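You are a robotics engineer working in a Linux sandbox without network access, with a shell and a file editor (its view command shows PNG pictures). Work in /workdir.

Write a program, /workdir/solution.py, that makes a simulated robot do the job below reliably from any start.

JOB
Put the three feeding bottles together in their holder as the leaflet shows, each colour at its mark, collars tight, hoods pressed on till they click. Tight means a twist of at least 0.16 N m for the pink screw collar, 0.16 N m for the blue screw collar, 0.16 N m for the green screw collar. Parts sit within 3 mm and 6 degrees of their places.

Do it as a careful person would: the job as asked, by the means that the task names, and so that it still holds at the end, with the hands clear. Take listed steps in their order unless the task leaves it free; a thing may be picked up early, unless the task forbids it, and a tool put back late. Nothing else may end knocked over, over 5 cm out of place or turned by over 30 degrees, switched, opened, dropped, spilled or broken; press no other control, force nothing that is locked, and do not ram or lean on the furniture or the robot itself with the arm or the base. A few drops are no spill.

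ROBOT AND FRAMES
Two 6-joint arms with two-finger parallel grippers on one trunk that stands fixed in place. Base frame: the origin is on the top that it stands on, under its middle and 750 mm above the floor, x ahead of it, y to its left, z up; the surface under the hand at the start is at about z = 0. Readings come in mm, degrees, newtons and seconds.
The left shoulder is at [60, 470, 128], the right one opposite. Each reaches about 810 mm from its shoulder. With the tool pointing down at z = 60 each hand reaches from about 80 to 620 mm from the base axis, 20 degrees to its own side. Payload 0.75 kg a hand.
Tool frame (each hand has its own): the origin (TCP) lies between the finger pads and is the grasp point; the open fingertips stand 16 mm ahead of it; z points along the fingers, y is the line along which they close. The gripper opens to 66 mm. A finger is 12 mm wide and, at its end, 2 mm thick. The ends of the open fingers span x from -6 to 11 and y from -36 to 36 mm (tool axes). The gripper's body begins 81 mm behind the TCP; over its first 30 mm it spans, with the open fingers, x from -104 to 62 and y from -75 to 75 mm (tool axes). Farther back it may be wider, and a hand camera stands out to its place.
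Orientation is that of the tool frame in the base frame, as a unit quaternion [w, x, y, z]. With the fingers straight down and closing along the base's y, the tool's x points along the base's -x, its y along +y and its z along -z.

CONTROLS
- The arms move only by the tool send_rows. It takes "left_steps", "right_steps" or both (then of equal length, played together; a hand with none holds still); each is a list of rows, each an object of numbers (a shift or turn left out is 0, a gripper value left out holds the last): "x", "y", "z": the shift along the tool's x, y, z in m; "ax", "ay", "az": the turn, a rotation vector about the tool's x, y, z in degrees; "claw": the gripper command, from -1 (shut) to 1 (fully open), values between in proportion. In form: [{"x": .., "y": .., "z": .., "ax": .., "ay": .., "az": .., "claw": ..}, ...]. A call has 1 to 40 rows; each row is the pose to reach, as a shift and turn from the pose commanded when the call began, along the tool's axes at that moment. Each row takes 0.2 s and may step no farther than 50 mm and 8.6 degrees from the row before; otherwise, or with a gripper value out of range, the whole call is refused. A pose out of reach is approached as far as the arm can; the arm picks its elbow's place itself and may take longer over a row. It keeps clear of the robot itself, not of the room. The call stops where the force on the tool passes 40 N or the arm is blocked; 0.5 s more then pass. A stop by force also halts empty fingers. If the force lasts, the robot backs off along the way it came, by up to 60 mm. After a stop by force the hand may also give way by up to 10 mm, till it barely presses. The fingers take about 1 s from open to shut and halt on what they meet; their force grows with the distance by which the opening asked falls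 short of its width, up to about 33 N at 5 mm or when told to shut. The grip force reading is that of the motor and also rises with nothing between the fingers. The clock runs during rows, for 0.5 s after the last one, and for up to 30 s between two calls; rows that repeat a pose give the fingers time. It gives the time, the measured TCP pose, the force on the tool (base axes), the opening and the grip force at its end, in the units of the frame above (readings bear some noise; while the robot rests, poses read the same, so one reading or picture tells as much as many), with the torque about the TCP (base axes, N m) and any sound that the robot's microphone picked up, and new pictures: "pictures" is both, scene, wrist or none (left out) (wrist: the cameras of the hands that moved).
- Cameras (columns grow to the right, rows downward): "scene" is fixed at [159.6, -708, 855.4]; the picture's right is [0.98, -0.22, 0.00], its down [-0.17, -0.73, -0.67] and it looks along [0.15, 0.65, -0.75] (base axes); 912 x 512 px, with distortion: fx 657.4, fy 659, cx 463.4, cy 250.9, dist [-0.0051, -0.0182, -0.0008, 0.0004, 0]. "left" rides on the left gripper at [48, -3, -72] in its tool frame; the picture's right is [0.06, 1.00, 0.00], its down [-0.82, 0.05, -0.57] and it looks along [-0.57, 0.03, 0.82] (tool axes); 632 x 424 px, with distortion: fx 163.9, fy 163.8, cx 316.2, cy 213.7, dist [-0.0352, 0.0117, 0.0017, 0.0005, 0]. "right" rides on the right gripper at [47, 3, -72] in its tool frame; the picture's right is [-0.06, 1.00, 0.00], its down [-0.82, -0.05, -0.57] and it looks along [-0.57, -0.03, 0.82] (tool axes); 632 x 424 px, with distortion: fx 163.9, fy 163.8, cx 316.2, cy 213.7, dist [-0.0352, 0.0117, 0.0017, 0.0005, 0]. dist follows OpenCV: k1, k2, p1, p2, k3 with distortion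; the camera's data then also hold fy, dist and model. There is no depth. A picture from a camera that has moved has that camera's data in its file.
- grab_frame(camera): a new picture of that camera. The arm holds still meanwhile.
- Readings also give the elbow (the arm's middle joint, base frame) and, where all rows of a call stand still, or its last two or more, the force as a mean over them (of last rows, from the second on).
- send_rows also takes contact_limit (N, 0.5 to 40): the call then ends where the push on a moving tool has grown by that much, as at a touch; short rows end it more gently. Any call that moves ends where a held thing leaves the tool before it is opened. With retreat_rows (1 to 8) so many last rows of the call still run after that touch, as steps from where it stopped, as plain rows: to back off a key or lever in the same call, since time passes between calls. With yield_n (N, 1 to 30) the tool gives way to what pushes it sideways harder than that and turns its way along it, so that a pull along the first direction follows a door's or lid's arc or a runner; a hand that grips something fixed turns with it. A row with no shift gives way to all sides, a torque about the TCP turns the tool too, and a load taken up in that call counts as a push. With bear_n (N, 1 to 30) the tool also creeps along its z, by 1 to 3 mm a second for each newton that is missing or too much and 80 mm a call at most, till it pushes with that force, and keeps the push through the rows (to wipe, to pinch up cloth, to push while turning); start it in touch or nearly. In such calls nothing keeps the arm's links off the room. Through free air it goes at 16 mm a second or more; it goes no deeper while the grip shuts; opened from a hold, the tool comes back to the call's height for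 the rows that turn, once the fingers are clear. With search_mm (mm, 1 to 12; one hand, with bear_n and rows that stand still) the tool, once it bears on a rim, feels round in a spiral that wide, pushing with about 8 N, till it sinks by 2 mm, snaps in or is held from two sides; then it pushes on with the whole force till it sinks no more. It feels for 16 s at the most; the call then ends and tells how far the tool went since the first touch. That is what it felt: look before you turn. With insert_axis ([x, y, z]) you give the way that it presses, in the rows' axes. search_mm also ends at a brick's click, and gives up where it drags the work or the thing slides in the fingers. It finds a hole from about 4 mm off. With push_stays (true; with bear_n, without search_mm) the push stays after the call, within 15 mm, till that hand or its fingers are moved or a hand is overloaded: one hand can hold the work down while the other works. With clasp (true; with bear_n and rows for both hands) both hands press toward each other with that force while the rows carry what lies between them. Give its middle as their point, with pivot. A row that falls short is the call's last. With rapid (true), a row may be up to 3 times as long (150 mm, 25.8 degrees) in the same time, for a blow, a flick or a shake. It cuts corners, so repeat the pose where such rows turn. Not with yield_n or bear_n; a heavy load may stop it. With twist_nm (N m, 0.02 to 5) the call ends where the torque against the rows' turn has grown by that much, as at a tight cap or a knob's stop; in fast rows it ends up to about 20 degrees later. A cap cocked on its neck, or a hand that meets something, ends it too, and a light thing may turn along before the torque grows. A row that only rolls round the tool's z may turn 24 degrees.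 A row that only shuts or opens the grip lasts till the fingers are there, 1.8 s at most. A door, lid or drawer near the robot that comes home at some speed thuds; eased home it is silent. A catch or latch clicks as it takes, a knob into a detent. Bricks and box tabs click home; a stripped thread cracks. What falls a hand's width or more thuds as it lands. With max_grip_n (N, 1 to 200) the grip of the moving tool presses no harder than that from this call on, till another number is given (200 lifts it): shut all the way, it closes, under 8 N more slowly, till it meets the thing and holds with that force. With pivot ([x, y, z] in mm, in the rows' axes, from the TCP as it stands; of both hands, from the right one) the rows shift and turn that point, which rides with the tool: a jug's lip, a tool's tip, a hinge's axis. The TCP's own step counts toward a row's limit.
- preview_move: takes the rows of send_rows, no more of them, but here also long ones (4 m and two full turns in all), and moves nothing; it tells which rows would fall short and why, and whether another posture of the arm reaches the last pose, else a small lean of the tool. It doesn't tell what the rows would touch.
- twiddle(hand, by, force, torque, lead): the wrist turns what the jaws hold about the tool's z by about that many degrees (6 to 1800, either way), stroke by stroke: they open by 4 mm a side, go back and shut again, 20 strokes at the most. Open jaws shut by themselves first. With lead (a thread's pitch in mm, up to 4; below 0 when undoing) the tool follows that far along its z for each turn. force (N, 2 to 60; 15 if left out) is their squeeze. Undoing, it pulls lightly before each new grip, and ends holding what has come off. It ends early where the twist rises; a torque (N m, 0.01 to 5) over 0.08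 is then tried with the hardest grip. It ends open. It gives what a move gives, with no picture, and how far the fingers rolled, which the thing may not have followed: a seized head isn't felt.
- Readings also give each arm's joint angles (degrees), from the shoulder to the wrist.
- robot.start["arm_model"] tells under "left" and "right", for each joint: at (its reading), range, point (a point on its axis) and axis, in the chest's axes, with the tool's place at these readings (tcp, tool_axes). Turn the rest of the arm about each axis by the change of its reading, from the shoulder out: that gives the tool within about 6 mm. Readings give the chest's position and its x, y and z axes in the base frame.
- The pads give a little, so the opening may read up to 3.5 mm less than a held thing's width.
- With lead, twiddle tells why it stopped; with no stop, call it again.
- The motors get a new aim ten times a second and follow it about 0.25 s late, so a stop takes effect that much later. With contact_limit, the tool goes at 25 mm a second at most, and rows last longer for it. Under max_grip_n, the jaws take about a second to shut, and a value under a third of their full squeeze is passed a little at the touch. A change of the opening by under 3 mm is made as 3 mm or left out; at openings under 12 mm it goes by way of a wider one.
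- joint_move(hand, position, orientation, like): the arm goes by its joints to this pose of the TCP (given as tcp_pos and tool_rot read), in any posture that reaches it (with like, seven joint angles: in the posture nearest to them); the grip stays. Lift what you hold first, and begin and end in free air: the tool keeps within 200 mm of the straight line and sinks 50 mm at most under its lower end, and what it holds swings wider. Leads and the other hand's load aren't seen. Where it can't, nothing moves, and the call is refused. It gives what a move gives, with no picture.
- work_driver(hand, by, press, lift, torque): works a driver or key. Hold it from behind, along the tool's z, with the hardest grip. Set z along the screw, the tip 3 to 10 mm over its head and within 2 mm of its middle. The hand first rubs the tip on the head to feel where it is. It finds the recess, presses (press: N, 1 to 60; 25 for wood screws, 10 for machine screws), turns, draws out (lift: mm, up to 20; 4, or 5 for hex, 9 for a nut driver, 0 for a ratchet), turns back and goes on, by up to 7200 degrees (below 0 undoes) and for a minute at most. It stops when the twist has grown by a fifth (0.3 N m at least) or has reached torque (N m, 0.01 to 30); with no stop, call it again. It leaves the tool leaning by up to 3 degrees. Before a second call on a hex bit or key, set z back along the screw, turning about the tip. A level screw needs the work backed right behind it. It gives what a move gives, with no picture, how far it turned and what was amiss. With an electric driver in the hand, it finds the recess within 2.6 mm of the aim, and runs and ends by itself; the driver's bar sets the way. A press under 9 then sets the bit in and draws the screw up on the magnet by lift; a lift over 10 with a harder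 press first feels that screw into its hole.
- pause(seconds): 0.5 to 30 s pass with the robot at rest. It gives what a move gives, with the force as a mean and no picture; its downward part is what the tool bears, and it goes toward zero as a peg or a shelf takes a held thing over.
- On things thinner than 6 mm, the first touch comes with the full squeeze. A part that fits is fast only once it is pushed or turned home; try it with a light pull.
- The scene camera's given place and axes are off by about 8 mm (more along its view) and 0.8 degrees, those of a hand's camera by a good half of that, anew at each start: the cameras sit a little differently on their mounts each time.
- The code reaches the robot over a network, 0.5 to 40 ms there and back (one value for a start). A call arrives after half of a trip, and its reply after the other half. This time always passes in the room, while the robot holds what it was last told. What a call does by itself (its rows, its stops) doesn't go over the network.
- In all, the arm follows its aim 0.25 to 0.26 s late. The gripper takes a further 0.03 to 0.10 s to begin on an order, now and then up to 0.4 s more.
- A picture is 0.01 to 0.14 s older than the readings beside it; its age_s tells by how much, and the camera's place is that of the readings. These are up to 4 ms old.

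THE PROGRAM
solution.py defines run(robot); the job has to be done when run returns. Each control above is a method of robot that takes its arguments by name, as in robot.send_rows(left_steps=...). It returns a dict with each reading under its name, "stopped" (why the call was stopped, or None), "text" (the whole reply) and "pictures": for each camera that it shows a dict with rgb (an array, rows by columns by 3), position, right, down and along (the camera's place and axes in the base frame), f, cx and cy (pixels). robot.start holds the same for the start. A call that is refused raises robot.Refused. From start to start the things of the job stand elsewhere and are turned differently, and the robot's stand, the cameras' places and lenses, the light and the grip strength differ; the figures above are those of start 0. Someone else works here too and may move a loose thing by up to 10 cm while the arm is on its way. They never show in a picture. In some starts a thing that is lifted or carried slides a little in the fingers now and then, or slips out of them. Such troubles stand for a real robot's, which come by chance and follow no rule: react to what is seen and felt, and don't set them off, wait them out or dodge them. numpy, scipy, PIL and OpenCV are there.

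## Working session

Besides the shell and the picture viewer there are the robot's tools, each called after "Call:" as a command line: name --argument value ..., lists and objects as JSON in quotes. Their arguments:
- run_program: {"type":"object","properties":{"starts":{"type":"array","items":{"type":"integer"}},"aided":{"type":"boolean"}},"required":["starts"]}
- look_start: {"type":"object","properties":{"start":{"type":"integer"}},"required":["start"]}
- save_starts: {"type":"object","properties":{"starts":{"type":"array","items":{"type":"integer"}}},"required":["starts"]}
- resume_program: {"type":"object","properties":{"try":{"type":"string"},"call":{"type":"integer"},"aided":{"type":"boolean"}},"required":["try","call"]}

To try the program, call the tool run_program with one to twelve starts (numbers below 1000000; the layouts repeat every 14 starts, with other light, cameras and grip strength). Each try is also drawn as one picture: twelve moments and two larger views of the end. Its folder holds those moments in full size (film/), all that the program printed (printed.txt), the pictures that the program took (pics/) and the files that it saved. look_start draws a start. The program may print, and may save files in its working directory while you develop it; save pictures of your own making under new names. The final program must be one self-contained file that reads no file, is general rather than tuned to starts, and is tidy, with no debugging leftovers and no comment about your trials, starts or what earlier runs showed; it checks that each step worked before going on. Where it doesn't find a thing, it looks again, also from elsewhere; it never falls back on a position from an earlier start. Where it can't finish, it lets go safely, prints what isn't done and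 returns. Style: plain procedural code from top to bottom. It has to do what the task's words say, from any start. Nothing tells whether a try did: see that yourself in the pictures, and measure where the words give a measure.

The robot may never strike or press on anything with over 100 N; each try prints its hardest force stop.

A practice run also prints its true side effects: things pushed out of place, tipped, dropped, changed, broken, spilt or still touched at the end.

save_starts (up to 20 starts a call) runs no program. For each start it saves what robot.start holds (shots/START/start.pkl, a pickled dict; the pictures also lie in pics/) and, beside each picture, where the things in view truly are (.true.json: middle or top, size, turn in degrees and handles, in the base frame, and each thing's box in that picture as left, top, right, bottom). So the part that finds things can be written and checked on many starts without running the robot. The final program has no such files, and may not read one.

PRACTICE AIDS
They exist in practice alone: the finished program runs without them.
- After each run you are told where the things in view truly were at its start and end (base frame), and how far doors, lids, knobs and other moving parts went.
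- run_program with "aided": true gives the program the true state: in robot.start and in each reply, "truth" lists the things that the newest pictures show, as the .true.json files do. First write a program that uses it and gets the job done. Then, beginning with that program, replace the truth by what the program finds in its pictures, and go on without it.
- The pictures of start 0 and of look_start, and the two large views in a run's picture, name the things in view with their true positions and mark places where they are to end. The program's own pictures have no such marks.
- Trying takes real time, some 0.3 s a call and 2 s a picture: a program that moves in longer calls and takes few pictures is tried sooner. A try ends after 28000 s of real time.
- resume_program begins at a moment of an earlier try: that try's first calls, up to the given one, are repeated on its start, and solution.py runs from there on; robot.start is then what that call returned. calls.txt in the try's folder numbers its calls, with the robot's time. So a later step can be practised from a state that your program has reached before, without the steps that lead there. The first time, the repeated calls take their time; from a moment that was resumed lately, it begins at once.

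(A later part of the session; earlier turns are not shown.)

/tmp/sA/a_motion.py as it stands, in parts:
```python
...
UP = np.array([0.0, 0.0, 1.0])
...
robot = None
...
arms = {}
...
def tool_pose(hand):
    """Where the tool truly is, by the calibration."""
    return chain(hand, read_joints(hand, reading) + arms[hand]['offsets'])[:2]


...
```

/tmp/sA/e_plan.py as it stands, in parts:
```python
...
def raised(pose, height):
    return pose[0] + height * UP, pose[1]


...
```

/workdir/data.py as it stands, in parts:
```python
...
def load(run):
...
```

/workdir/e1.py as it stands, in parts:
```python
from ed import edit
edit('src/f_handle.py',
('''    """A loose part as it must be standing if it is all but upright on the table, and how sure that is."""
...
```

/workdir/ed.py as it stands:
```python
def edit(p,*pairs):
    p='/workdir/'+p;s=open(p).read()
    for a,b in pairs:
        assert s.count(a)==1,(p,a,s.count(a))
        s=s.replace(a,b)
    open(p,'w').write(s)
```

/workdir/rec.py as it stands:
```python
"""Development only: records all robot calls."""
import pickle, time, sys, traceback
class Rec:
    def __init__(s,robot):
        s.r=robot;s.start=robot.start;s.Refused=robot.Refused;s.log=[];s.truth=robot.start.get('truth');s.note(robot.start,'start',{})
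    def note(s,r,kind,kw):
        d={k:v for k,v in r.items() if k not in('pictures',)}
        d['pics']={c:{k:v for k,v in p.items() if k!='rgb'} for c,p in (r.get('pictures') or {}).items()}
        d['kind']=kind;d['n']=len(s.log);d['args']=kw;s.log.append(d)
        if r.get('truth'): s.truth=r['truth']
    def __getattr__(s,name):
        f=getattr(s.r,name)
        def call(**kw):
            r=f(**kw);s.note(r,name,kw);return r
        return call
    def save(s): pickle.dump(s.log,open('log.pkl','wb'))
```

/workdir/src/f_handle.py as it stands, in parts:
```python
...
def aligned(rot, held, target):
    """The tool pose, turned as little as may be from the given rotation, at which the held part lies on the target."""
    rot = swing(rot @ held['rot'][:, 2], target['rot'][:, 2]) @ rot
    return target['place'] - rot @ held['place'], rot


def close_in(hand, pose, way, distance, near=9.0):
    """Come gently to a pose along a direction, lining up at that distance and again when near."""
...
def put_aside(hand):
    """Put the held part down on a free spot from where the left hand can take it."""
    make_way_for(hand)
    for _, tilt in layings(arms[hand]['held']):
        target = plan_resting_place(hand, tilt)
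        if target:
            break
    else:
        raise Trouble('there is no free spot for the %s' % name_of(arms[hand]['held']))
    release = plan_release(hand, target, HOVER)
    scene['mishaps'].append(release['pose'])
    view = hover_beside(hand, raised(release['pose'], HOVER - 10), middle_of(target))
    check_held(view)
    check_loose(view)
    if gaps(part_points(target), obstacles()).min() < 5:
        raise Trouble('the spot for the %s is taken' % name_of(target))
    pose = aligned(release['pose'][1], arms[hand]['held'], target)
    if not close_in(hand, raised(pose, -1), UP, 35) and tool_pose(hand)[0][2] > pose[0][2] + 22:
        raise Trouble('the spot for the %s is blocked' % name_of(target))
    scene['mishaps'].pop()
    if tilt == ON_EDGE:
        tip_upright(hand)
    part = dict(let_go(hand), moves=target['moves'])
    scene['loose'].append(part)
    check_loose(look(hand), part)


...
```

View /workdir/view/b.png

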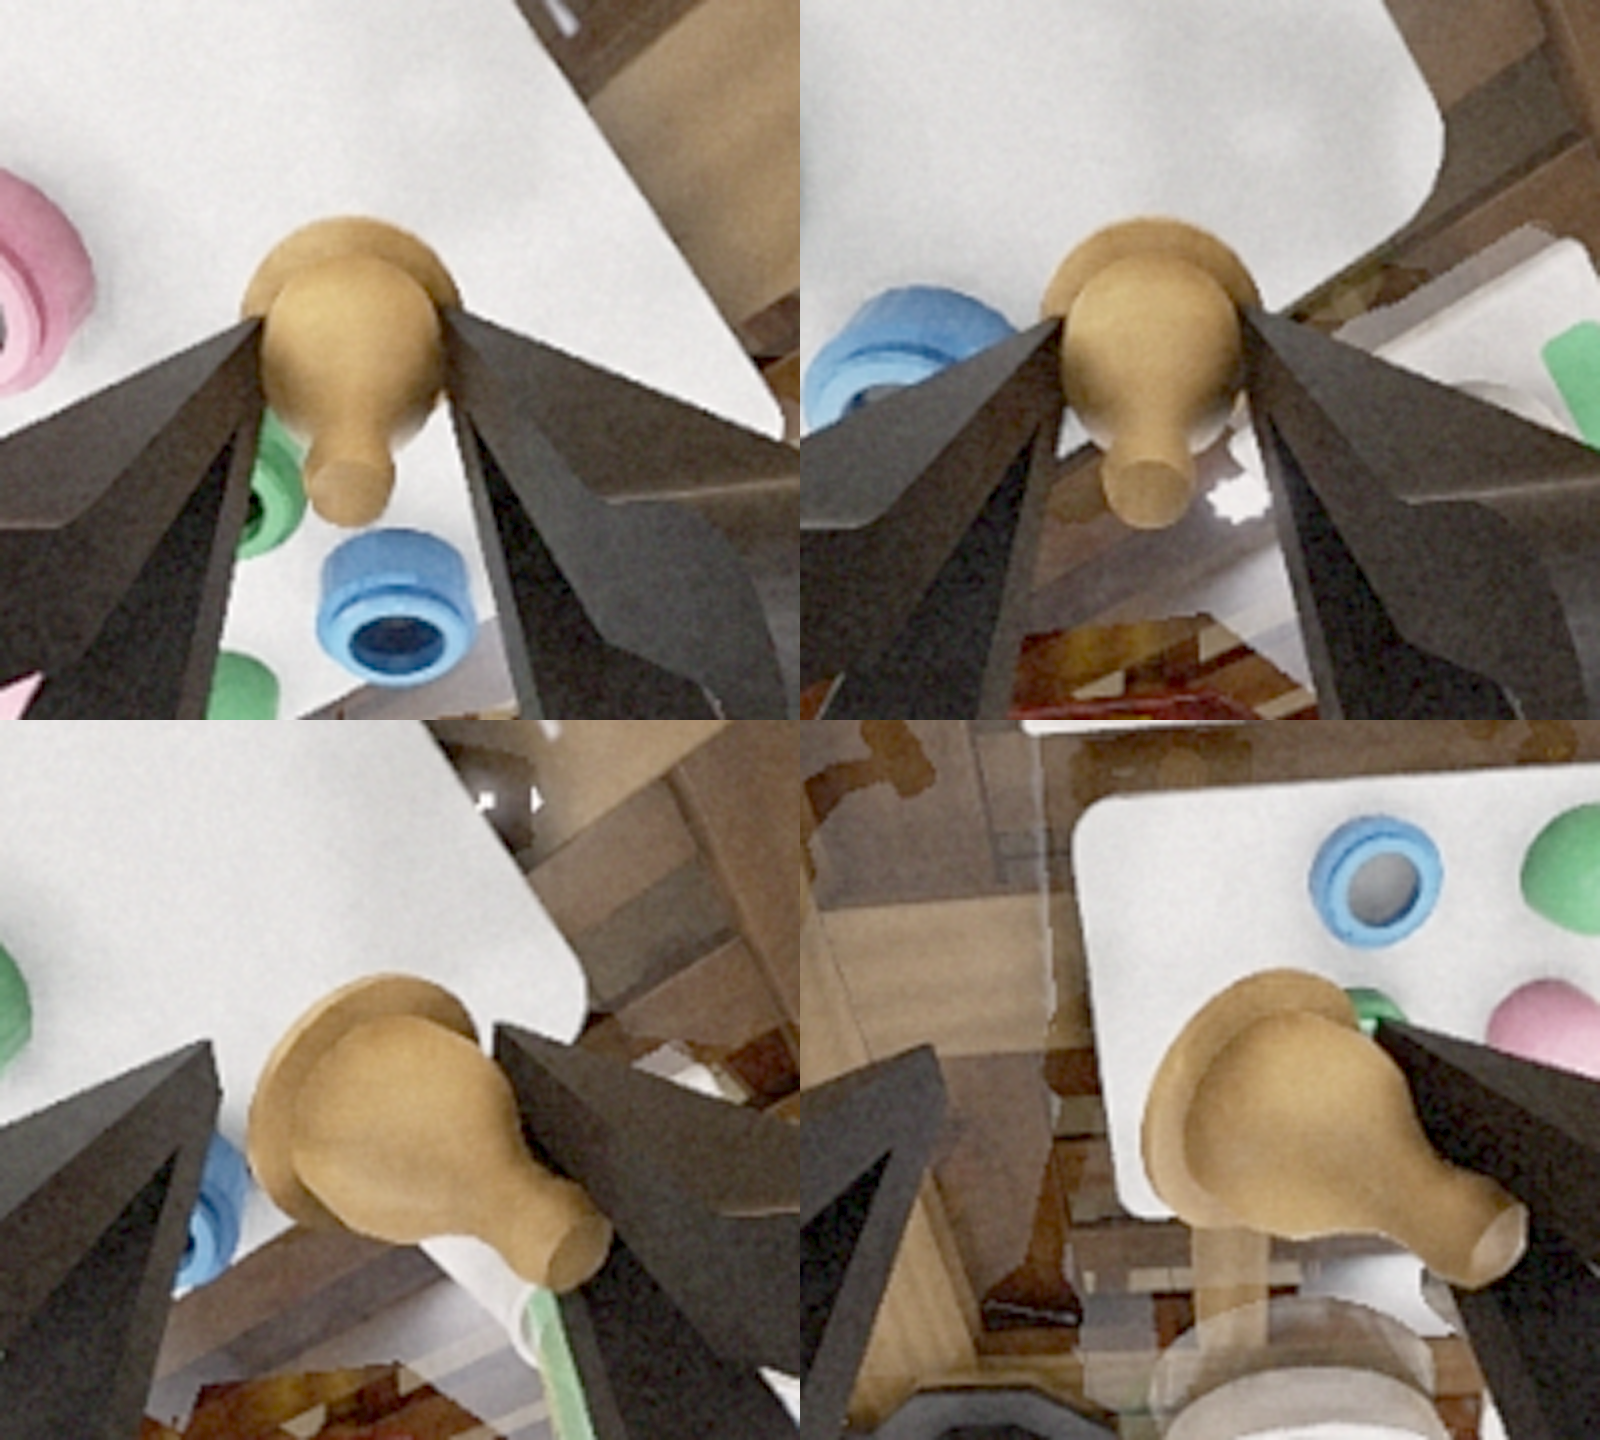

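View /workdir/view/a.png

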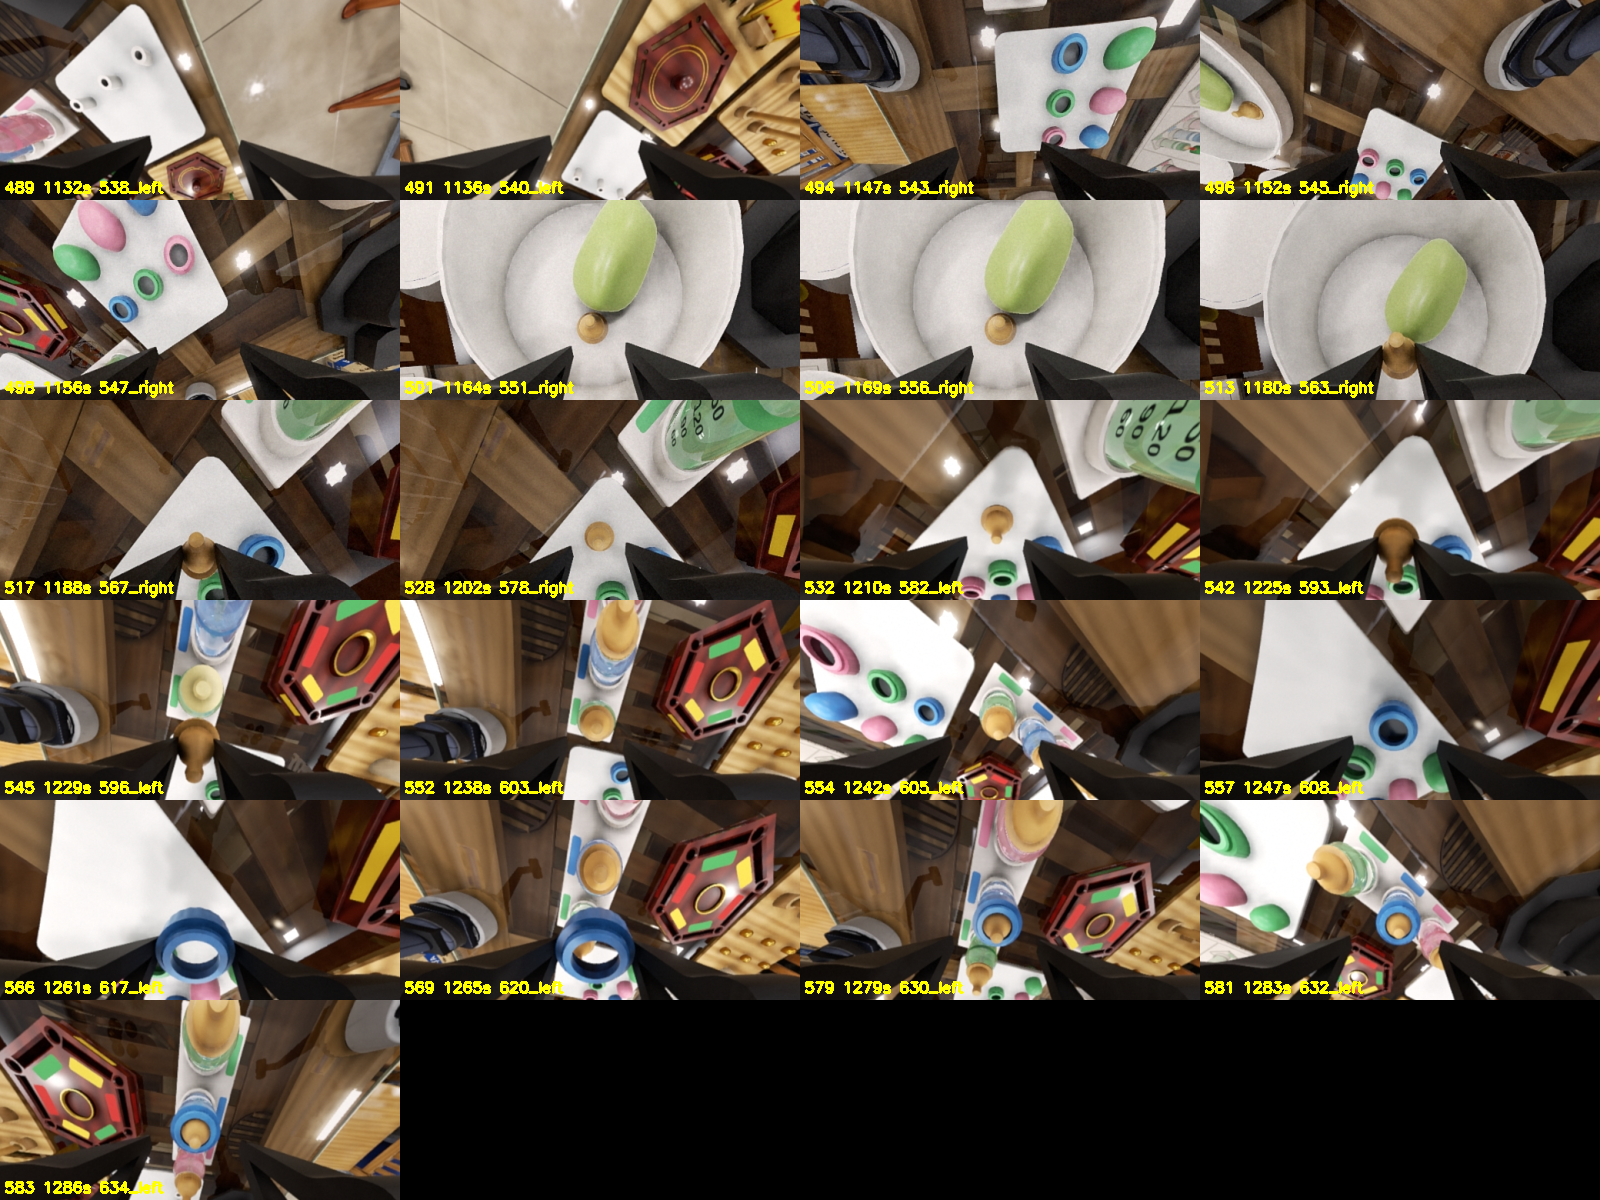

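```bash
cd /workdir && cat > solution.py <<'E'
def run(robot):
    print(robot.start['text'])
    r = robot.grab_frame(camera='right')
    r = robot.grab_frame(camera='scene')
E
cat build.sh; cat dev.py | head -120; cat lg.py
```

```text
#!/bin/sh
# ./build.sh -> final single file; ./build.sh dev -> traced dev version
cd /workdir
if [ "$1" = dev ]; then echo "exec(open('/workdir/dev.py').read())" > solution.py; else cat src/*.py > solution.py; python3 -m py_compile solution.py; fi
wc -l solution.py
import sys, glob, time, pickle, traceback, os, copy, resource
sys.path.insert(0,'/workdir')
_src=os.environ.get('SRC','/workdir/src')
for _f in sorted(glob.glob(_src+'/*.py')): exec(compile(open(_f).read(),_f,'exec'))
from rec import Rec
cv2.setNumThreads(1)
np.set_printoptions(precision=1,suppress=True,linewidth=250)
_log=[None];_base=[0]
def P(*a):
    if _log[0] is None: _log[0]=open('trace.txt','w')
    print('[%d %.0fs]'%(_base[0]+len(robot.log)-1,reading['time']),*a,file=_log[0],flush=True)
def brief(t): return '%s %s t%.1f s%.2f/%.2f'%(name_of(t),middle_of(t),tilt_of(t),t.get('support',0),t.get('seen',0))
def true_of(t):
    tr=[x for x in (robot.truth or []) if x['name'].endswith(t['kind']) and (not t['colour'] or x['name'].startswith(t['colour']))]
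    if not tr: return ''
    x=min(tr,key=lambda x:length(np.array(x['centre'])-middle_of(t)));return 'TRUE %s t%d y%d'%([int(v) for v in x['centre']],x['tilt'],x['yaw'])
def err_of(t):
    tr=[x for x in (robot.truth or []) if x['name'].endswith(t['kind']) and (not t['colour'] or x['name'].startswith(t['colour']))]
    if not tr: return ''
    x=min(tr,key=lambda x:length(np.array(x['centre'])-middle_of(t)));return 'ERR %s t%.0f/%d'%(middle_of(t)-x['centre'],tilt_of(t),x['tilt'])
def traced(name,before=None,after=None):
    f=globals()[name]
    def g(*a,**k):
        s=before(*a,**k) if before else None
        r=f(*a,**k)
        if after: after(s,r,*a,**k)
        return r
    globals()[name]=g
traced('take',lambda g,p:P('TAKE',g['hand'],brief(p),'a%.0f h%.1f tries%d'%(angle_between(g['held']['rot'][:,2],-UP),g['hardship'],g['held']['tries']),true_of(p)))
traced('set_on',lambda c:P('SET',c))
traced('put_aside',lambda h:P('ASIDE',h))
traced('tighten',lambda c:P('TIGHTEN',c))
traced('press_on',lambda c:P('PRESS',c))
traced('search',lambda o:P('SEARCH',[s for s in SORTS if lacking(s)],scene['missed_at']))
def attempt(step,*a):
    try: step(*a);return True
    except Trouble as t: print(t);P('TROUBLE',t)
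    except Exception as t: traceback.print_exc(file=sys.stdout);P('TROUBLE CRASH',repr(t))
    return False
traced('straighten',lambda p,f:P('STRAIGHTEN',brief(f),true_of(f)))
traced('grip',None,lambda s,r,h,o,f=200:o==0 and P('   grip',r,reading[h+'_gripper_force']))
traced('check_held',lambda v:dict(arms[v['hand']]['held']),lambda s,r,v:P('   held',difference(s,arms[v['hand']]['held']),'s%.2f/%.2f'%(arms[v['hand']]['held']['support'],arms[v['hand']]['held']['seen']) if r else 'NOT SEEN',err_of(carried(v)[0]),'w%.1f'%v['opening']))
traced('check_holder',lambda v:dict(scene['holder']),lambda s,r,v:P('   holder',difference(s,scene['holder']),'s%.2f/%.2f'%(scene['holder']['support'],scene['holder']['seen'])))
traced('measure_seated',None,lambda s,r,p,vs,*a:P('   seated',name_of(p),len(vs),difference(p,r),'s%.2f/%.2f'%(r['support'],r['seen']),true_of(r) if len(vs)>1 else ''))
def _cl(s,r,v,f=None):
    if f: P('   look',difference(s[0],f),brief(f),err_of(f))
    for p in s[1]:
        if not any(p is q for q in scene['loose']): P('   GONE',brief(p),true_of(p))
traced('check_loose',lambda v,f=None:(f and dict(f),list(scene['loose'])),_cl)
traced('take_stock',lambda *a:len(scene['loose']),lambda s,r,*a:[P('   found',brief(p),'%.2f'%p['score'],true_of(p)) for p in scene['loose'][s:]])
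traced('settle',lambda *a,**k:len(robot.log),lambda s,r,h,p,rot,**k:P('   settle',len(robot.log)-s,tool_pose(h)[0]-p,turn_vector(tool_pose(h)[1]@rot.T)) if len(robot.log)-s>2 else 0)
traced('ease_to',lambda *a:len(robot.log),lambda s,r,h,p,rot:P('   ease',len(robot.log)-s,r,tool_pose(h)[0]-p,reading[h+'_force'],'STOP' if reading['stopped'] else ''))
traced('send',None,lambda s,r,h,rows,**o:('bear_n' in o or 'heard' in reading['text']) and P('     bear',o.get('bear_n'),tool_pose(h)[0],reading[h+'_force'],'Mz',reading[h+'_moment'][2],'q6 %.0f'%read_joints(h,reading)[5],r[:60],[l for l in reading['text'].split('\n') if 'heard' in l] or ''))
def _save():
    pickle.dump((arms,scene),open('state_%d.pkl'%(_base[0]+len(robot.log)-1),'wb'))
traced('take_next_step',_save)
traced('survey',None,lambda s,r:[P(h,arms[h]['offsets'],arms[h]['mount_error']) for h in HANDS])
_run=run
def run(r):
    t0=time.time();r=Rec(r)
    if os.path.exists('/workdir/resume.txt') and r.start['time']>0:
        f=min((l.split() for l in open('/workdir/resume.txt')),key=lambda l:abs(float(l[1])-r.start['time'])+abs(float(l[2])-r.start['left_tcp_pos'][0]))[0];a,s=pickle.load(open(f,'rb'));_base[0]=int(f.split('_')[-1][:-4])
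        def _set_up(x):
            global robot
            robot=x;reading.update(x.start);arms.update(a);scene.update(clicks=0,mishaps=[],not_found=[]);scene.update(s);scene['patience']=PATIENCE
            for p in fitted_parts(): p.setdefault('joined',p['fast'] and p['kind'] in('collar','hood'));p.setdefault('seen_at',p.get('seen'))
        globals().update(set_up=_set_up)
    try: _run(r)
    except Exception: traceback.print_exc(file=sys.stdout)
    print('sim %.0f real %.0f cpu %.0f calls %d mem %d'%(reading['time'],time.time()-t0,time.process_time(),len(r.log),resource.getrusage(0).ru_maxrss//1024))
    r.save()
import pickle,sys,glob,numpy as np
log=pickle.load(open(sorted(glob.glob('runs/%s*'%sys.argv[1]))[0]+'/log.pkl','rb'))
h=sys.argv[4] if len(sys.argv)>4 else 'left'
for e in log[int(sys.argv[2]):int(sys.argv[3])]:
    a={k:(len(v) if k.endswith('steps') else v) for k,v in e['args'].items()}
    if h+'_tcp_pos' not in e: print(e['n'],e['kind'],a);continue
    rows=e['args'].get(h+'_steps') or [{}]
    t=[l for l in e['text'].split('\n') if not any(l.startswith(p) for p in('time','left_','right_','chest'))]
    print(e['n'],'%.0f'%e['time'],a,'az%.0f'%rows[-1].get('az',0),e[h+'_tcp_pos'],'q6',e[h+'_joint angles'][-1],'F',e[h+'_force'],'M',e[h+'_moment'],'w',e[h+'_grip_width'],' | '.join(t)[:260])
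```

Call:
resume_program --try "038_start508" --call 260 --aided true

```text
start 508: the program ran to its end; ended at 465 s after 2 calls; force stops 0; side effects: bb teat2 is still touched; picture: runs/040_start508/film.png
truly, at the start (base frame, mm): bottle holder middle [227.0, 168.0, 17.0], turned -91.0 degrees; pink feeding bottle middle [370.0, 445.0, 64.0], turned -90.0 degrees; air vent tube middle [208.0, 533.0, 45.0], turned 31.0 degrees; rubber teat middle [253.0, -34.0, 28.0], turned -25.0 degrees; blue feeding bottle middle [370.0, 370.0, 64.0], turned -90.0 degrees; air vent tube middle [205.0, 405.0, 45.0], turned -135.0 degrees; rubber teat middle [182.0, -36.0, 26.0], turned 72.0 degrees; green feeding bottle middle [400.0, 547.0, 64.0], turned 11.0 degrees; air vent tube middle [279.0, 529.0, 45.0], turned 124.0 degrees; rubber teat middle [240.0, -120.0, 28.0], turned -173.0 degrees; pink screw collar middle [315.0, -170.0, 21.0], turned -90.0 degrees; pink teat hood middle [405.0, -95.0, 29.0], turned -90.0 degrees; blue screw collar middle [315.0, -20.0, 21.0], turned -90.0 degrees; blue teat hood middle [405.0, -170.0, 29.0], turned -90.0 degrees; green screw collar middle [315.0, -95.0, 21.0], turned -90.0 degrees; green teat hood middle [405.0, -20.0, 29.0], turned -90.0 degrees
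truly, at the end (base frame, mm): bottle holder middle [227.0, 168.0, 17.0], turned -91.0 degrees; pink feeding bottle middle [234.0, 250.0, 67.0], turned -137.0 degrees; air vent tube middle [233.0, 168.0, 100.0], turned -88.0 degrees; rubber teat middle [233.0, 250.0, 145.0], turned 1.0 degrees; blue feeding bottle middle [233.0, 168.0, 67.0], turned -160.0 degrees; air vent tube middle [233.0, 87.0, 100.0], turned 153.0 degrees; rubber teat middle [233.0, 169.0, 145.0], turned 84.0 degrees; green feeding bottle middle [232.0, 86.0, 67.0], turned -44.0 degrees; air vent tube middle [233.0, 250.0, 100.0], turned 91.0 degrees; rubber teat middle [227.0, -38.0, 29.0], turned -171.0 degrees; pink screw collar middle [315.0, -170.0, 21.0], turned -90.0 degrees; pink teat hood middle [405.0, -95.0, 29.0], turned -90.0 degrees; blue screw collar middle [315.0, -20.0, 21.0], turned -90.0 degrees; blue teat hood middle [405.0, -170.0, 29.0], turned -90.0 degrees; green screw collar middle [315.0, -95.0, 21.0], turned -90.0 degrees; green teat hood middle [405.0, -20.0, 29.0], turned -90.0 degrees
time: 464.5
left_tcp_pos: [271.4, 258.5, 244.3]
left_tool_rot: [0.014, 0.244, 0.969, -0.035]
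left_force: [1.5, -1.5, -0.2]
left_mean force: [1.17, -1.23, 0.33]
left_moment: [0.0, -0.01, 0.02]
left_grip_width: 65.8
left_gripper_force: 0.1
left_joint angles: [43.2, -13.5, 0.0, 101.7, 2.7, 88.6, 14.9]
left_elbow: [51.1, 478.0, 433.9]
right_tcp_pos: [231.0, -38.8, 28.3]
right_tool_rot: [0.006, -0.465, 0.885, -0.012]
right_force: [0.5, 0.9, 2.2]
right_mean force: [0.75, 0.96, 2.03]
right_moment: [-0.15, 0.02, 0.0]
right_grip_width: 25.6
right_gripper_force: 2.5
right_joint angles: [69.0, 28.8, 0.0, 87.7, -1.6, 63.9, 14.3]
right_elbow: [131.1, -286.0, 361.9]
right joints allow a turn about the tool's z of: [160.0, -190.0]
chest position: [-0.0, -0.1, 127.9]
chest axes: [[1.0, 0.0, 0.0], [0.0, 1.0, 0.0], [0.0, 0.0, 1.0]]
```

```bash
cd /workdir && cat > solution.py <<'E'
import cv2
def show(tag, r):
    t=[x for x in r.get('truth',[]) if 'teat' in x['name'] and 'hood' not in x['name']]
    print(tag, r['right_tcp_pos'], r['right_force'], r['right_grip_width'], r['right_gripper_force'], [(x['centre'],x['tilt']) for x in t])
def run(robot):
    r = robot.send_rows(right_steps=[{'claw': 2*41.8/66-1}], max_grip_n=200, pictures='both'); show('open', r)
    r = robot.send_rows(right_steps=[{'z':-0.014}]*3, pictures='both'); show('up14', r)
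    r = robot.send_rows(right_steps=[{'z':-0.014},{'z':-0.028},{'z':-0.041},{'z':-0.041}], pictures='both'); show('up55', r)
E
```

```text
(no output)
```

Call:
resume_program --try "038_start508" --call 260 --aided true

```text
start 508: the program ran to its end; ended at 468 s after 3 calls; force stops 0; side effects: none; picture: runs/041_start508/film.png
truly, at the start (base frame, mm): bottle holder middle [227.0, 168.0, 17.0], turned -91.0 degrees; pink feeding bottle middle [370.0, 445.0, 64.0], turned -90.0 degrees; air vent tube middle [208.0, 533.0, 45.0], turned 31.0 degrees; rubber teat middle [253.0, -34.0, 28.0], turned -25.0 degrees; blue feeding bottle middle [370.0, 370.0, 64.0], turned -90.0 degrees; air vent tube middle [205.0, 405.0, 45.0], turned -135.0 degrees; rubber teat middle [182.0, -36.0, 26.0], turned 72.0 degrees; green feeding bottle middle [400.0, 547.0, 64.0], turned 11.0 degrees; air vent tube middle [279.0, 529.0, 45.0], turned 124.0 degrees; rubber teat middle [240.0, -120.0, 28.0], turned -173.0 degrees; pink screw collar middle [315.0, -170.0, 21.0], turned -90.0 degrees; pink teat hood middle [405.0, -95.0, 29.0], turned -90.0 degrees; blue screw collar middle [315.0, -20.0, 21.0], turned -90.0 degrees; blue teat hood middle [405.0, -170.0, 29.0], turned -90.0 degrees; green screw collar middle [315.0, -95.0, 21.0], turned -90.0 degrees; green teat hood middle [405.0, -20.0, 29.0], turned -90.0 degrees
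truly, at the end (base frame, mm): bottle holder middle [227.0, 168.0, 17.0], turned -91.0 degrees; pink feeding bottle middle [234.0, 250.0, 67.0], turned -137.0 degrees; rubber teat middle [233.0, 250.0, 145.0], turned 1.0 degrees; blue feeding bottle middle [233.0, 168.0, 67.0], turned -160.0 degrees; air vent tube middle [233.0, 87.0, 100.0], turned 153.0 degrees; rubber teat middle [233.0, 169.0, 145.0], turned 84.0 degrees; green feeding bottle middle [232.0, 86.0, 67.0], turned -44.0 degrees; air vent tube middle [233.0, 250.0, 100.0], turned 91.0 degrees; rubber teat middle [228.0, -39.0, 28.0], turned -173.0 degrees; pink screw collar middle [315.0, -170.0, 21.0], turned -90.0 degrees; pink teat hood middle [405.0, -95.0, 29.0], turned -90.0 degrees; blue screw collar middle [315.0, -20.0, 21.0], turned -90.0 degrees; blue teat hood middle [405.0, -170.0, 29.0], turned -90.0 degrees; green screw collar middle [315.0, -95.0, 21.0], turned -90.0 degrees; green teat hood middle [405.0, -20.0, 29.0], turned -90.0 degrees; teat drying board middle [320.0, -95.0, 4.0], turned -90.0 degrees
open [229.9, -40.3, 25.1] [-1.2, -4.5, 1.5] 41.6 0.2 [([233.0, 250.0, 145.0], 0), ([233.0, 169.0, 145.0], 0), ([216.0, -30.0, 35.0], 35), ([320.0, -95.0, 4.0], 0)]
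up14 [228.7, -43.8, 28.3] [0.2, 0.2, -2.9] 41.6 0.1 [([233.0, 250.0, 145.0], 0), ([233.0, 169.0, 145.0], 0), ([228.0, -39.0, 28.0], 0), ([320.0, -95.0, 4.0], 0)]
up55 [229.5, -41.4, 65.8] [0.5, 0.9, -3.4] 41.6 0.1 [([233.0, 250.0, 145.0], 0), ([233.0, 169.0, 145.0], 0), ([228.0, -39.0, 28.0], 0), ([320.0, -95.0, 4.0], 0)]
```

```bash
cd /workdir && cp sol_038.py solution.py && python3 - <<'E'
import pickle,glob,re,numpy as np
for d in sorted(glob.glob('runs/02[46]*')+glob.glob('runs/03[579]*')):
    try: log=pickle.load(open(d+'/log.pkl','rb'));tr=open(d+'/trace.txt').read().split('\n')
    except Exception as e: continue
    last=None
    for l in tr:
        m=re.match(r'\[(\d+) \d+s\] (.*)',l)
        if not m: continue
        n,s=int(m[1]),m[2]
        if s.startswith('TAKE'): last=s
        if last and ' teat ' in last[:20] and (s.startswith('ASIDE') or s.startswith('SET')):
            h=last.split()[1]
            for k in range(n,min(n+25,len(log))):
                e=log[k]
                rows=e['args'].get(h+'_steps')
                if rows and len(rows)==1 and rows[0].get('claw',-1)>-0.5 and 'max_grip_n' in e['args']:
                    a=log[k-1]
                    if s.startswith('ASIDE'):
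                        print(d[5:],k,s[:5],h,'dz',np.round(np.array(e[h+'_tcp_pos'])-a[h+'_tcp_pos'],1),'z',a[h+'_tcp_pos'][2],'F',a[h+'_force'][2],e[h+'_force'][2],'w',a[h+'_grip_width'], last[10:50])
                    break
E
```

```text
024_start102 275 ASIDE right dz [0.1 0.  0. ] z 27.7 F 4.9 -0.7 w 24.6  teat [ 233.2 -113.7   27.6] t0.3 s0.87/
024_start107 251 ASIDE right dz [ 0.  -0.4 -0.5] z 34.3 F 1.8 0.9 w 25.8  teat [ 249.  -103.1   26.9] t0.1 s0.87/
024_start107 305 ASIDE right dz [ 0.1 -0.6 -1.4] z 29.2 F 7.2 2.9 w 25.2  teat [ 268.8 -172.5   28.1] t1.1 s0.84/
024_start111 255 ASIDE right dz [0. 0. 0.] z 27.3 F 4.8 -0.1 w 24.5  teat [ 242.3 -110.9   27.3] t0.1 s0.89/
024_start111 305 ASIDE right dz [-0.1  0.1 -1. ] z 29.7 F 5.7 2.0 w 25.1  teat [ 217.4 -217.5   26.2] t18.4 s0.79
024_start112 248 ASIDE right dz [-0.2 -0.8 -1.8] z 31.2 F 6.9 1.6 w 24.4  teat [ 215.4 -146.5   27. ] t0.2 s0.87/
024_start112 302 ASIDE right dz [ 2.4 -1.4 -0.9] z 29.3 F 7.1 3.4 w 23.8  teat [ 231.7 -209.7   27.6] t0.4 s0.87/
024_start113 270 ASIDE right dz [-0.5 -0.3 -2.1] z 29.3 F 1.9 0.8 w 24.0  teat [ 220.6 -162.9   27. ] t0.3 s0.83/
024_start115 306 ASIDE right dz [ 0.1 -0.2 -0.9] z 32.8 F 2.3 1.3 w 24.8  teat [ 215.7 -205.    27.6] t0.4 s0.77/
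024_start117 252 ASIDE right dz [ 0.3 -0.2 -1.3] z 25.4 F 2.4 0.4 w 24.1  teat [ 223.2 -201.2   28.4] t0.2 s0.79/
024_start118 262 ASIDE right dz [ 0.3 -0.2 -1.5] z 28.4 F 7.2 1.9 w 24.2  teat [ 192.5 -161.5   27.8] t0.3 s0.88/
024_start120 261 ASIDE right dz [-0.1 -0.2 -0.5] z 25.6 F 2.3 2.8 w 23.9  teat [ 219.4 -145.7   26.9] t0.6 s0.88/
024_start136 241 ASIDE right dz [-0.1 -0.3 -2.4] z 27.1 F 4.9 2.5 w 25.2  teat [ 237.8 -126.3   27.2] t0.1 s0.87/
024_start136 295 ASIDE right dz [-1.4 -0.8 -1.3] z 29.6 F 3.4 1.8 w 25.2  teat [ 180.5 -210.4   24.7] t14.0 s0.82
026_start200 258 ASIDE right dz [ 0.4 -0.5 -0.8] z 28.9 F 2.8 2.2 w 24.5  teat [ 234.1 -113.8   27.6] t0.3 s0.88/
026_start201 257 ASIDE right dz [-0.6 -0.2 -0.5] z 25.7 F 4.1 1.9 w 25.2  teat [ 224.  -200.1   28.6] t0.6 s0.80/
026_start202 292 ASIDE right dz [-1.1  0.2 -1.1] z 27.8 F 2.2 1.9 w 23.5  teat [ 192.9 -160.7   28. ] t0.4 s0.86/
026_start203 286 ASIDE right dz [-0.2  0.  -1.2] z 29.6 F 2.9 1.6 w 25.0  teat [ 179.9 -192.9   28.5] t0.6 s0.85/
026_start204 277 ASIDE right dz [ 0.2 -0.1 -0.5] z 25.9 F 3.7 1.0 w 24.8  teat [ 219.6 -146.    27.1] t0.1 s0.88/
026_start205 249 ASIDE right dz [-0.1  0.  -1.2] z 29.1 F 3.1 2.2 w 25.6  teat [ 248.3 -103.    27. ] t0.6 s0.88/
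026_start205 318 ASIDE right dz [-0.4 -0.3 -0.5] z 29.5 F 1.9 2.1 w 24.3  teat [ 285.9 -154.6   27.8] t0.3 s0.88/
026_start206 241 ASIDE right dz [ 0.1 -0.3 -1.2] z 27.8 F 2.2 0.2 w 25.4  teat [ 238.9 -126.4   27. ] t0.3 s0.89/
026_start206 293 ASIDE right dz [-0.7 -0.6 -1.3] z 29.3 F 2.0 2.4 w 24.8  teat [ 182.1 -210.9   24.6] t13.9 s0.84
026_start208 284 ASIDE right dz [ 0.3 -0.4 -0.9] z 31.4 F 3.9 2.4 w 24.3  teat [ 251.4 -203.6   27.8] t1.1 s0.78/
026_start210 240 ASIDE right dz [ 0.1 -0.2 -1.3] z 29.9 F 4.3 2.5 w 24.5  teat [ 215.  -146.7   27.3] t0.1 s0.88/
026_start210 297 ASIDE right dz [-0.1  0.  -2.7] z 30.5 F 8.2 3.1 w 23.5  teat [ 231.3 -209.8   27.6] t0.2 s0.88/
026_start211 256 ASIDE right dz [ 0.3 -0.3 -0.9] z 29.8 F 2.8 1.8 w 24.9  teat [ 215.8 -106.6   28.2] t0.3 s0.87/
026_start211 310 ASIDE right dz [ 0.1 -0.3 -1. ] z 30.2 F 1.4 1.7 w 24.1  teat [ 219.2 -162.2   27.5] t0.2 s0.88/
035_start411 319 ASIDE right dz [ 0.1 -0.2 -1.1] z 26.1 F 2.0 0.8 w 26.2  teat [ 223.6 -201.    28.4] t0.6 s0.81/
035_start413 363 ASIDE right dz [-0.1  0.   0.2] z 36.6 F 8.4 0.3 w 25.8  teat [ 181.  -192.9   28.9] t1.7 s0.82/
035_start413 575 ASIDE right dz [-1.1 -0.8 -1.4] z 43.9 F 2.4 0.6 w 29.3  teat [170.1  17.5  13. ] t113.8 s0.80/1
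035_start413 631 ASIDE right dz [0. 0. 0.] z 23.6 F 4.5 0.3 w 23.2  teat [200.5 -52.1  18.2] t113.5 s0.74/1
035_start414 369 ASIDE right dz [ 0.1 -0.2 -0.6] z 27.4 F 2.8 2.3 w 23.5  teat [ 220.5 -146.    27. ] t0.3 s0.89/
035_start417 326 ASIDE right dz [ 0.5 -0.5 -0.5] z 26.4 F 1.8 2.1 w 24.0  teat [ 226.3 -166.    27.6] t0.5 s0.87/
035_start417 380 ASIDE left dz [-0.2 -0.6 -0.2] z 39.4 F 2.2 2.7 w 29.0 teat [339.  296.3  12.2] t114.3 s0.77/1.
035_start417 399 ASIDE left dz [-0.4  0.  -1.1] z 35.1 F 2.7 1.9 w 25.0 teat [370.6 376.2  17.1] t112.1 s0.88/1.
035_start418 305 ASIDE right dz [ 0.1 -0.3 -1. ] z 29.9 F 2.6 1.8 w 25.3  teat [ 250.  -204.1   28.3] t0.4 s0.75/
035_start418 372 ASIDE left dz [-0.3  0.  -1.1] z 34.8 F 1.6 0.2 w 31.0 teat [191.1 105.2  13.4] t114.2 s0.83/1.
035_start418 394 ASIDE left dz [-0.2  0.2 -0.4] z 37.0 F 1.6 2.0 w 25.0 teat [315.  409.4  17.7] t113.0 s0.81/1.
037_start415 286 ASIDE right dz [ 1.7 -1.6 -1.5] z 27.7 F 3.8 1.9 w 25.1  teat [ 247.1 -103.2   26.7] t0.1 s0.85/
037_start415 362 ASIDE right dz [-1.  -1.3 -2.9] z 30.4 F 2.6 0.8 w 24.7  teat [ 226.3 -165.9   27.4] t6.8 s0.80/
037_start416 255 ASIDE right dz [ 0.4 -0.5 -0.5] z 28.8 F 1.7 1.6 w 24.9  teat [ 238.4 -126.7   27. ] t0.5 s0.84/
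037_start416 312 ASIDE right dz [ 0.7 -0.6 -0.3] z 28.5 F 3.0 2.0 w 24.9  teat [ 181.6 -211.    24.1] t14.3 s0.84
037_start419 257 ASIDE right dz [-0.3  0.2 -0.1] z 30.1 F 6.3 0.4 w 24.3  teat [ 242.3 -110.7   27. ] t0.6 s0.87/
037_start419 315 ASIDE right dz [ 0.5 -0.6 -1.6] z 28.8 F 7.6 0.7 w 24.6  teat [ 217.3 -217.5   25.7] t18.0 s0.83
039_start501 413 ASIDE right dz [-2.4  1.1 -1.2] z 25.7 F 4.4 3.0 w 24.8  teat [ 227.1 -165.9   27.3] t0.3 s0.88/
039_start508 285 ASIDE right dz [-0.8  0.1 -0.9] z 27.3 F 1.9 2.1 w 25.8  teat [ 234.5 -114.6   28.1] t0.2 s0.88/
039_start511 287 ASIDE right dz [ 0.  -0.1  0. ] z 29.9 F 6.5 0.2 w 24.2  teat [ 179.8 -193.1   28.6] t1.0 s0.85/
```

```bash
cd /workdir && ls runs/041_start508/pics; python3 - <<'E'
import cv2,numpy as np,glob
fs=sorted(glob.glob('/workdir/runs/041_start508/pics/*right.png'))[-4:]
print(fs)
ims=[cv2.resize(cv2.imread(f)[110:290,226:426],None,fx=3,fy=3,interpolation=cv2.INTER_CUBIC) for f in fs]
ims=[(255*(im/255.)**0.6).astype(np.uint8) for im in ims]
cv2.imwrite('/workdir/view/b.png',np.hstack(ims))
E
```

```text
296_right.json
296_right.png
296_scene.json
296_scene.png
297_right.json
297_right.png
297_scene.json
297_scene.png
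298_right.json
298_right.png
298_scene.json
298_scene.png
['/workdir/runs/041_start508/pics/296_right.png', '/workdir/runs/041_start508/pics/297_right.png', '/workdir/runs/041_start508/pics/298_right.png']
```

View /workdir/view/b.png

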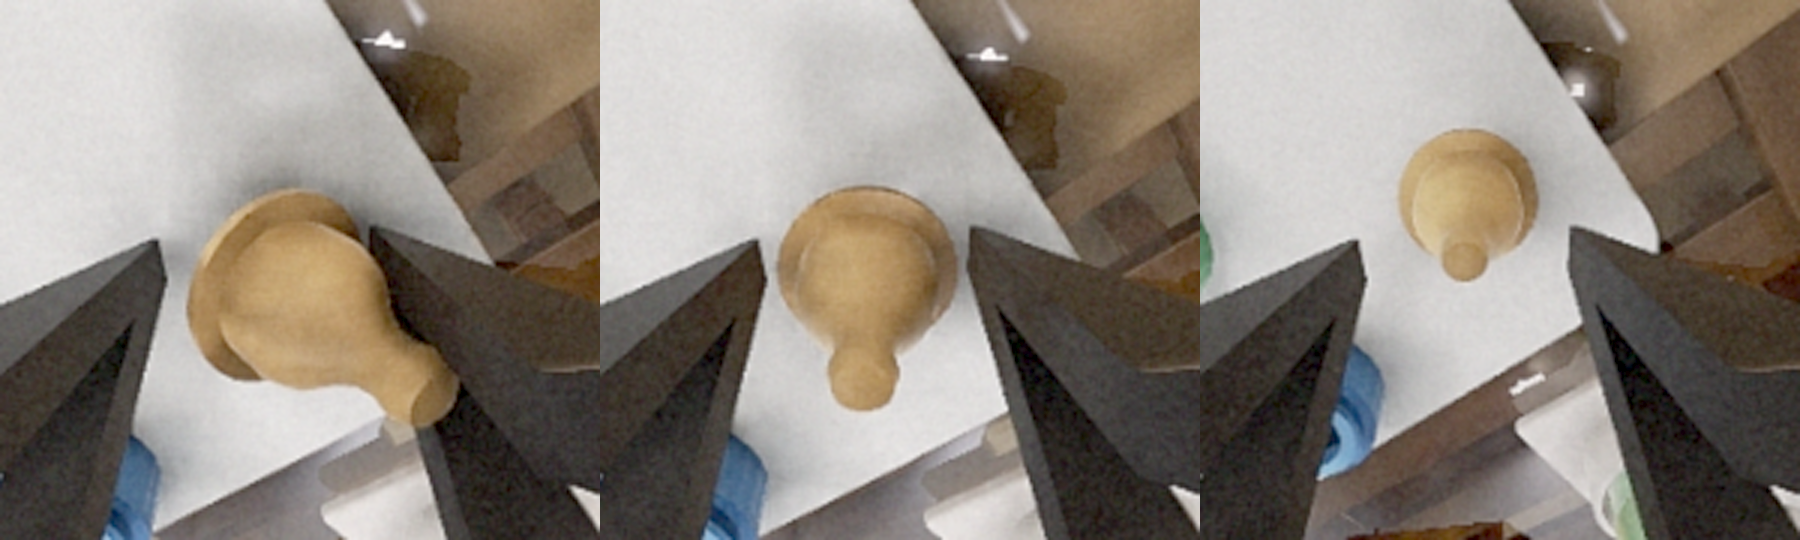

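```bash
cd /workdir && python3 - <<'E'
from ed import edit
edit('src/f_handle.py',
("""    pose = aligned(release['pose'][1], arms[hand]['held'], target)
    if not close_in(hand, raised(pose, -1), UP, 35) and tool_pose(hand)[0][2] > pose[0][2] + 22:
""","""    # A teat is not pressed down, lest an opening finger tip it over by its flange.
    pose = raised(aligned(release['pose'][1], arms[hand]['held'], target), 1.5 if target['kind'] == 'teat' else -1)
    if not close_in(hand, pose, UP, 35) and tool_pose(hand)[0][2] > pose[0][2] + 22:
"""))
E
cat t13.py; diff -u <(cat src_038/*.py) <(cat src/*.py)
```

```text
__name__='x'
exec(open("t12.py").read())
cv2.setNumThreads(1)
for run in sys.argv[1:]:
    vs,parts=survey_set(run);t0=time.time()
    found=find_parts(vs,SORTS,[scene['holder']]);txt=[];used=set();sc={}
    for p in parts:
        m=[(k,f) for k,f in enumerate(found) if sort_of(f)==sort_of(p) and length(middle_of(f)-middle_of(p))<15]
        if not m: txt.append('MISS %s t%d'%(name_of(p),p['tilt']));continue
        k,f=m[0];used.add(k);sc.setdefault(p['kind'],[]).append(f['score'])
        if abs(tilt_of(f)-p['tilt'])>8: txt.append('TILT %s %d/%d %.2f'%(name_of(p),tilt_of(f),p['tilt'],f['score']))
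    fp=sorted([f for k,f in enumerate(found) if k not in used],key=lambda f:-f['score'])[:2]
    print(run[-8:],' '.join('%s %d'%(k[:4],100*min(sc.get(k,[0]))) for k in SEATS),txt,'FP',['%s %d,%d %.2f'%(name_of(f),*f['place'][:2],f['score']) for f in fp if f['score']>.55],'%.0fs'%(time.time()-t0),flush=True)
--- /dev/fd/63	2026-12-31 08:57:24.685930245 +0000
+++ /dev/fd/62	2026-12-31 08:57:24.685930245 +0000
@@ -367,7 +367,7 @@
 
 def burnt_out(colours, thing):
     """How far colours are so bright that the thing could be there unseen (0 to 1). That befalls only the pale vent tubes."""
-    return ramp(colours.min(-1), 0.93, 0.97) * (thing['kind'] == 'tube')
+    return ramp(colours.min(-1), 0.88, 0.92) * ramp(colours.max(-1), 0.95, 0.99) * (thing['kind'] == 'tube')
 
 
 def camera_reading(picture):
@@ -422,8 +422,9 @@
         bright = pale[pale.sum(1) >= np.median(pale.sum(1))]
         arms[hand]['whites'].append(np.median(bright / bright.mean(1, keepdims=True), axis=0))
     balanced = image / np.median(arms[hand]['whites'] or [np.ones(3)], axis=0)
-    value, faded, clipped = balanced.max(2, keepdims=True), ramp(image.max(2, keepdims=True), 0.88, 1.0), ramp(image, 0.965, 0.995)
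-    image = (value - (value - balanced) * (1 - clipped) * (1 + 0.7 * faded)).astype(np.float32)
+    value, clipped = balanced.max(2, keepdims=True), ramp(image, 0.965, 0.995)
+    faded = 0.7 * ramp(image.max(2, keepdims=True), 0.88, 1.0) + np.median(clipped, axis=2, keepdims=True) * ramp(balanced, 0.75, 0.9)
+    image = (value - (value - balanced) * (1 - clipped) * (1 + faded)).astype(np.float32)
     # Where its strongest channel is cut off, pink has turned to magenta, blue to cyan and amber to yellow.
     vivid = ramp(np.ptp(image, axis=2), 0.3, 0.45)
     for high, middle, low, share, weight in ((0, 2, 1, 0.5, 1), (2, 1, 0, 0.5, 1), (0, 1, 2, 0.7, vivid)):
@@ -1047,7 +1048,7 @@
     """Add those of the lacking parts that the views show. Away from the job's area they have to be plainer."""
     known = [thing for thing in all_things() if thing]
     for part in find_parts(views, missing_sorts(), known):
-        astray = scene['area'] and length(part['place'][:2] - np.clip(part['place'][:2], *scene['area'])) > 0
+        astray = scene['area'] and length(part['place'][:2] - np.clip(part['place'][:2], *scene['area'])) > 25
         apart = all(length(middle_of(part) - middle_of(other)) > 20 for other in known)
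         if part['score'] > max(least, (SURE + 0.1) * bool(astray)) and apart and lacking(sort_of(part)):
             scene['loose'].append(dict(part, moves=0))
@@ -1069,7 +1070,9 @@
     else:
         scene['patience'] -= PATIENCE // 2
         raise Trouble('the holder is not to be seen')
-    take_stock(views)
+    # The plainest parts come first: they tell what is hidden of the others.
+    for least in (SURE + 0.1, SURE):
+        take_stock(views, least)
     landmarks = [scene['holder']] + [part for part in scene['loose'] if tilt_of(part) < 5 and abs(part['place'][2] - MAT) < 3]
     refine_calibration(views, landmarks)
     scene['holder'] = landmarks[0]
@@ -1406,7 +1409,7 @@
     colours = sample(view['image'], project(view, part_points(found)))
     match = matching(colours, tint_of(found))
     glare = match @ ramp(colours.max(1), 0.9, 0.98) / (match.sum() + 2)
-    return found['support'] > 0.4 - glare / 4 and likeness(found, [view], others) > 0.5 - glare / 8 and unsupported(found, others) < 14
+    return found['support'] > 0.4 - glare / 8 and likeness(found, [view], others) > 0.5 - glare / 16 and unsupported(found, others) < 14
 
 
 def check_loose(view, focus=None):
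@@ -1600,8 +1603,9 @@
     check_loose(view)
     if gaps(part_points(target), obstacles()).min() < 5:
         raise Trouble('the spot for the %s is taken' % name_of(target))
-    pose = aligned(release['pose'][1], arms[hand]['held'], target)
-    if not close_in(hand, raised(pose, -1), UP, 35) and tool_pose(hand)[0][2] > pose[0][2] + 22:
+    # A teat is not pressed down, lest an opening finger tip it over by its flange.
+    pose = raised(aligned(release['pose'][1], arms[hand]['held'], target), 1.5 if target['kind'] == 'teat' else -1)
+    if not close_in(hand, pose, UP, 35) and tool_pose(hand)[0][2] > pose[0][2] + 22:
         raise Trouble('the spot for the %s is blocked' % name_of(target))
     scene['mishaps'].pop()
     if tilt == ON_EDGE:
```

```bash
cd /workdir && (timeout 560 python3 t13.py 035_start413 035_start415 039_start501 039_start508 026_start207 > o1.txt 2>&1 &) ; timeout 560 python3 t13.py 035_start416 024_start111 024_start117 024_start120 039_start511 > o2.txt 2>&1; sleep 15; cat o1.txt o2.txt
```

```text
start413 bott 72 tube 78 teat 64 coll 39 hood 59 ['MISS teat t0', 'TILT pink collar 9/0 0.40'] FP ['tube 213,-110 0.66'] 60s
start415 bott 69 tube 79 teat 73 coll 75 hood 86 ['TILT teat 10/0 0.81'] FP [] 34s
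start501 bott 67 tube 72 teat 65 coll 77 hood 88 [] FP [] 49s
start508 bott 67 tube 87 teat 76 coll 80 hood 89 [] FP [] 42s
start416 bott 76 tube 74 teat 74 coll 75 hood 88 [] FP [] 36s
start111 bott 72 tube 73 teat 79 coll 80 hood 88 [] FP [] 42s
start117 bott 73 tube 75 teat 79 coll 78 hood 87 [] FP [] 36s
start120 bott 68 tube 73 teat 76 coll 79 hood 89 ['TILT tube 13/0 0.74'] FP [] 40s
start511 bott 59 tube 78 teat 84 coll 80 hood 87 [] FP [] 36s
```

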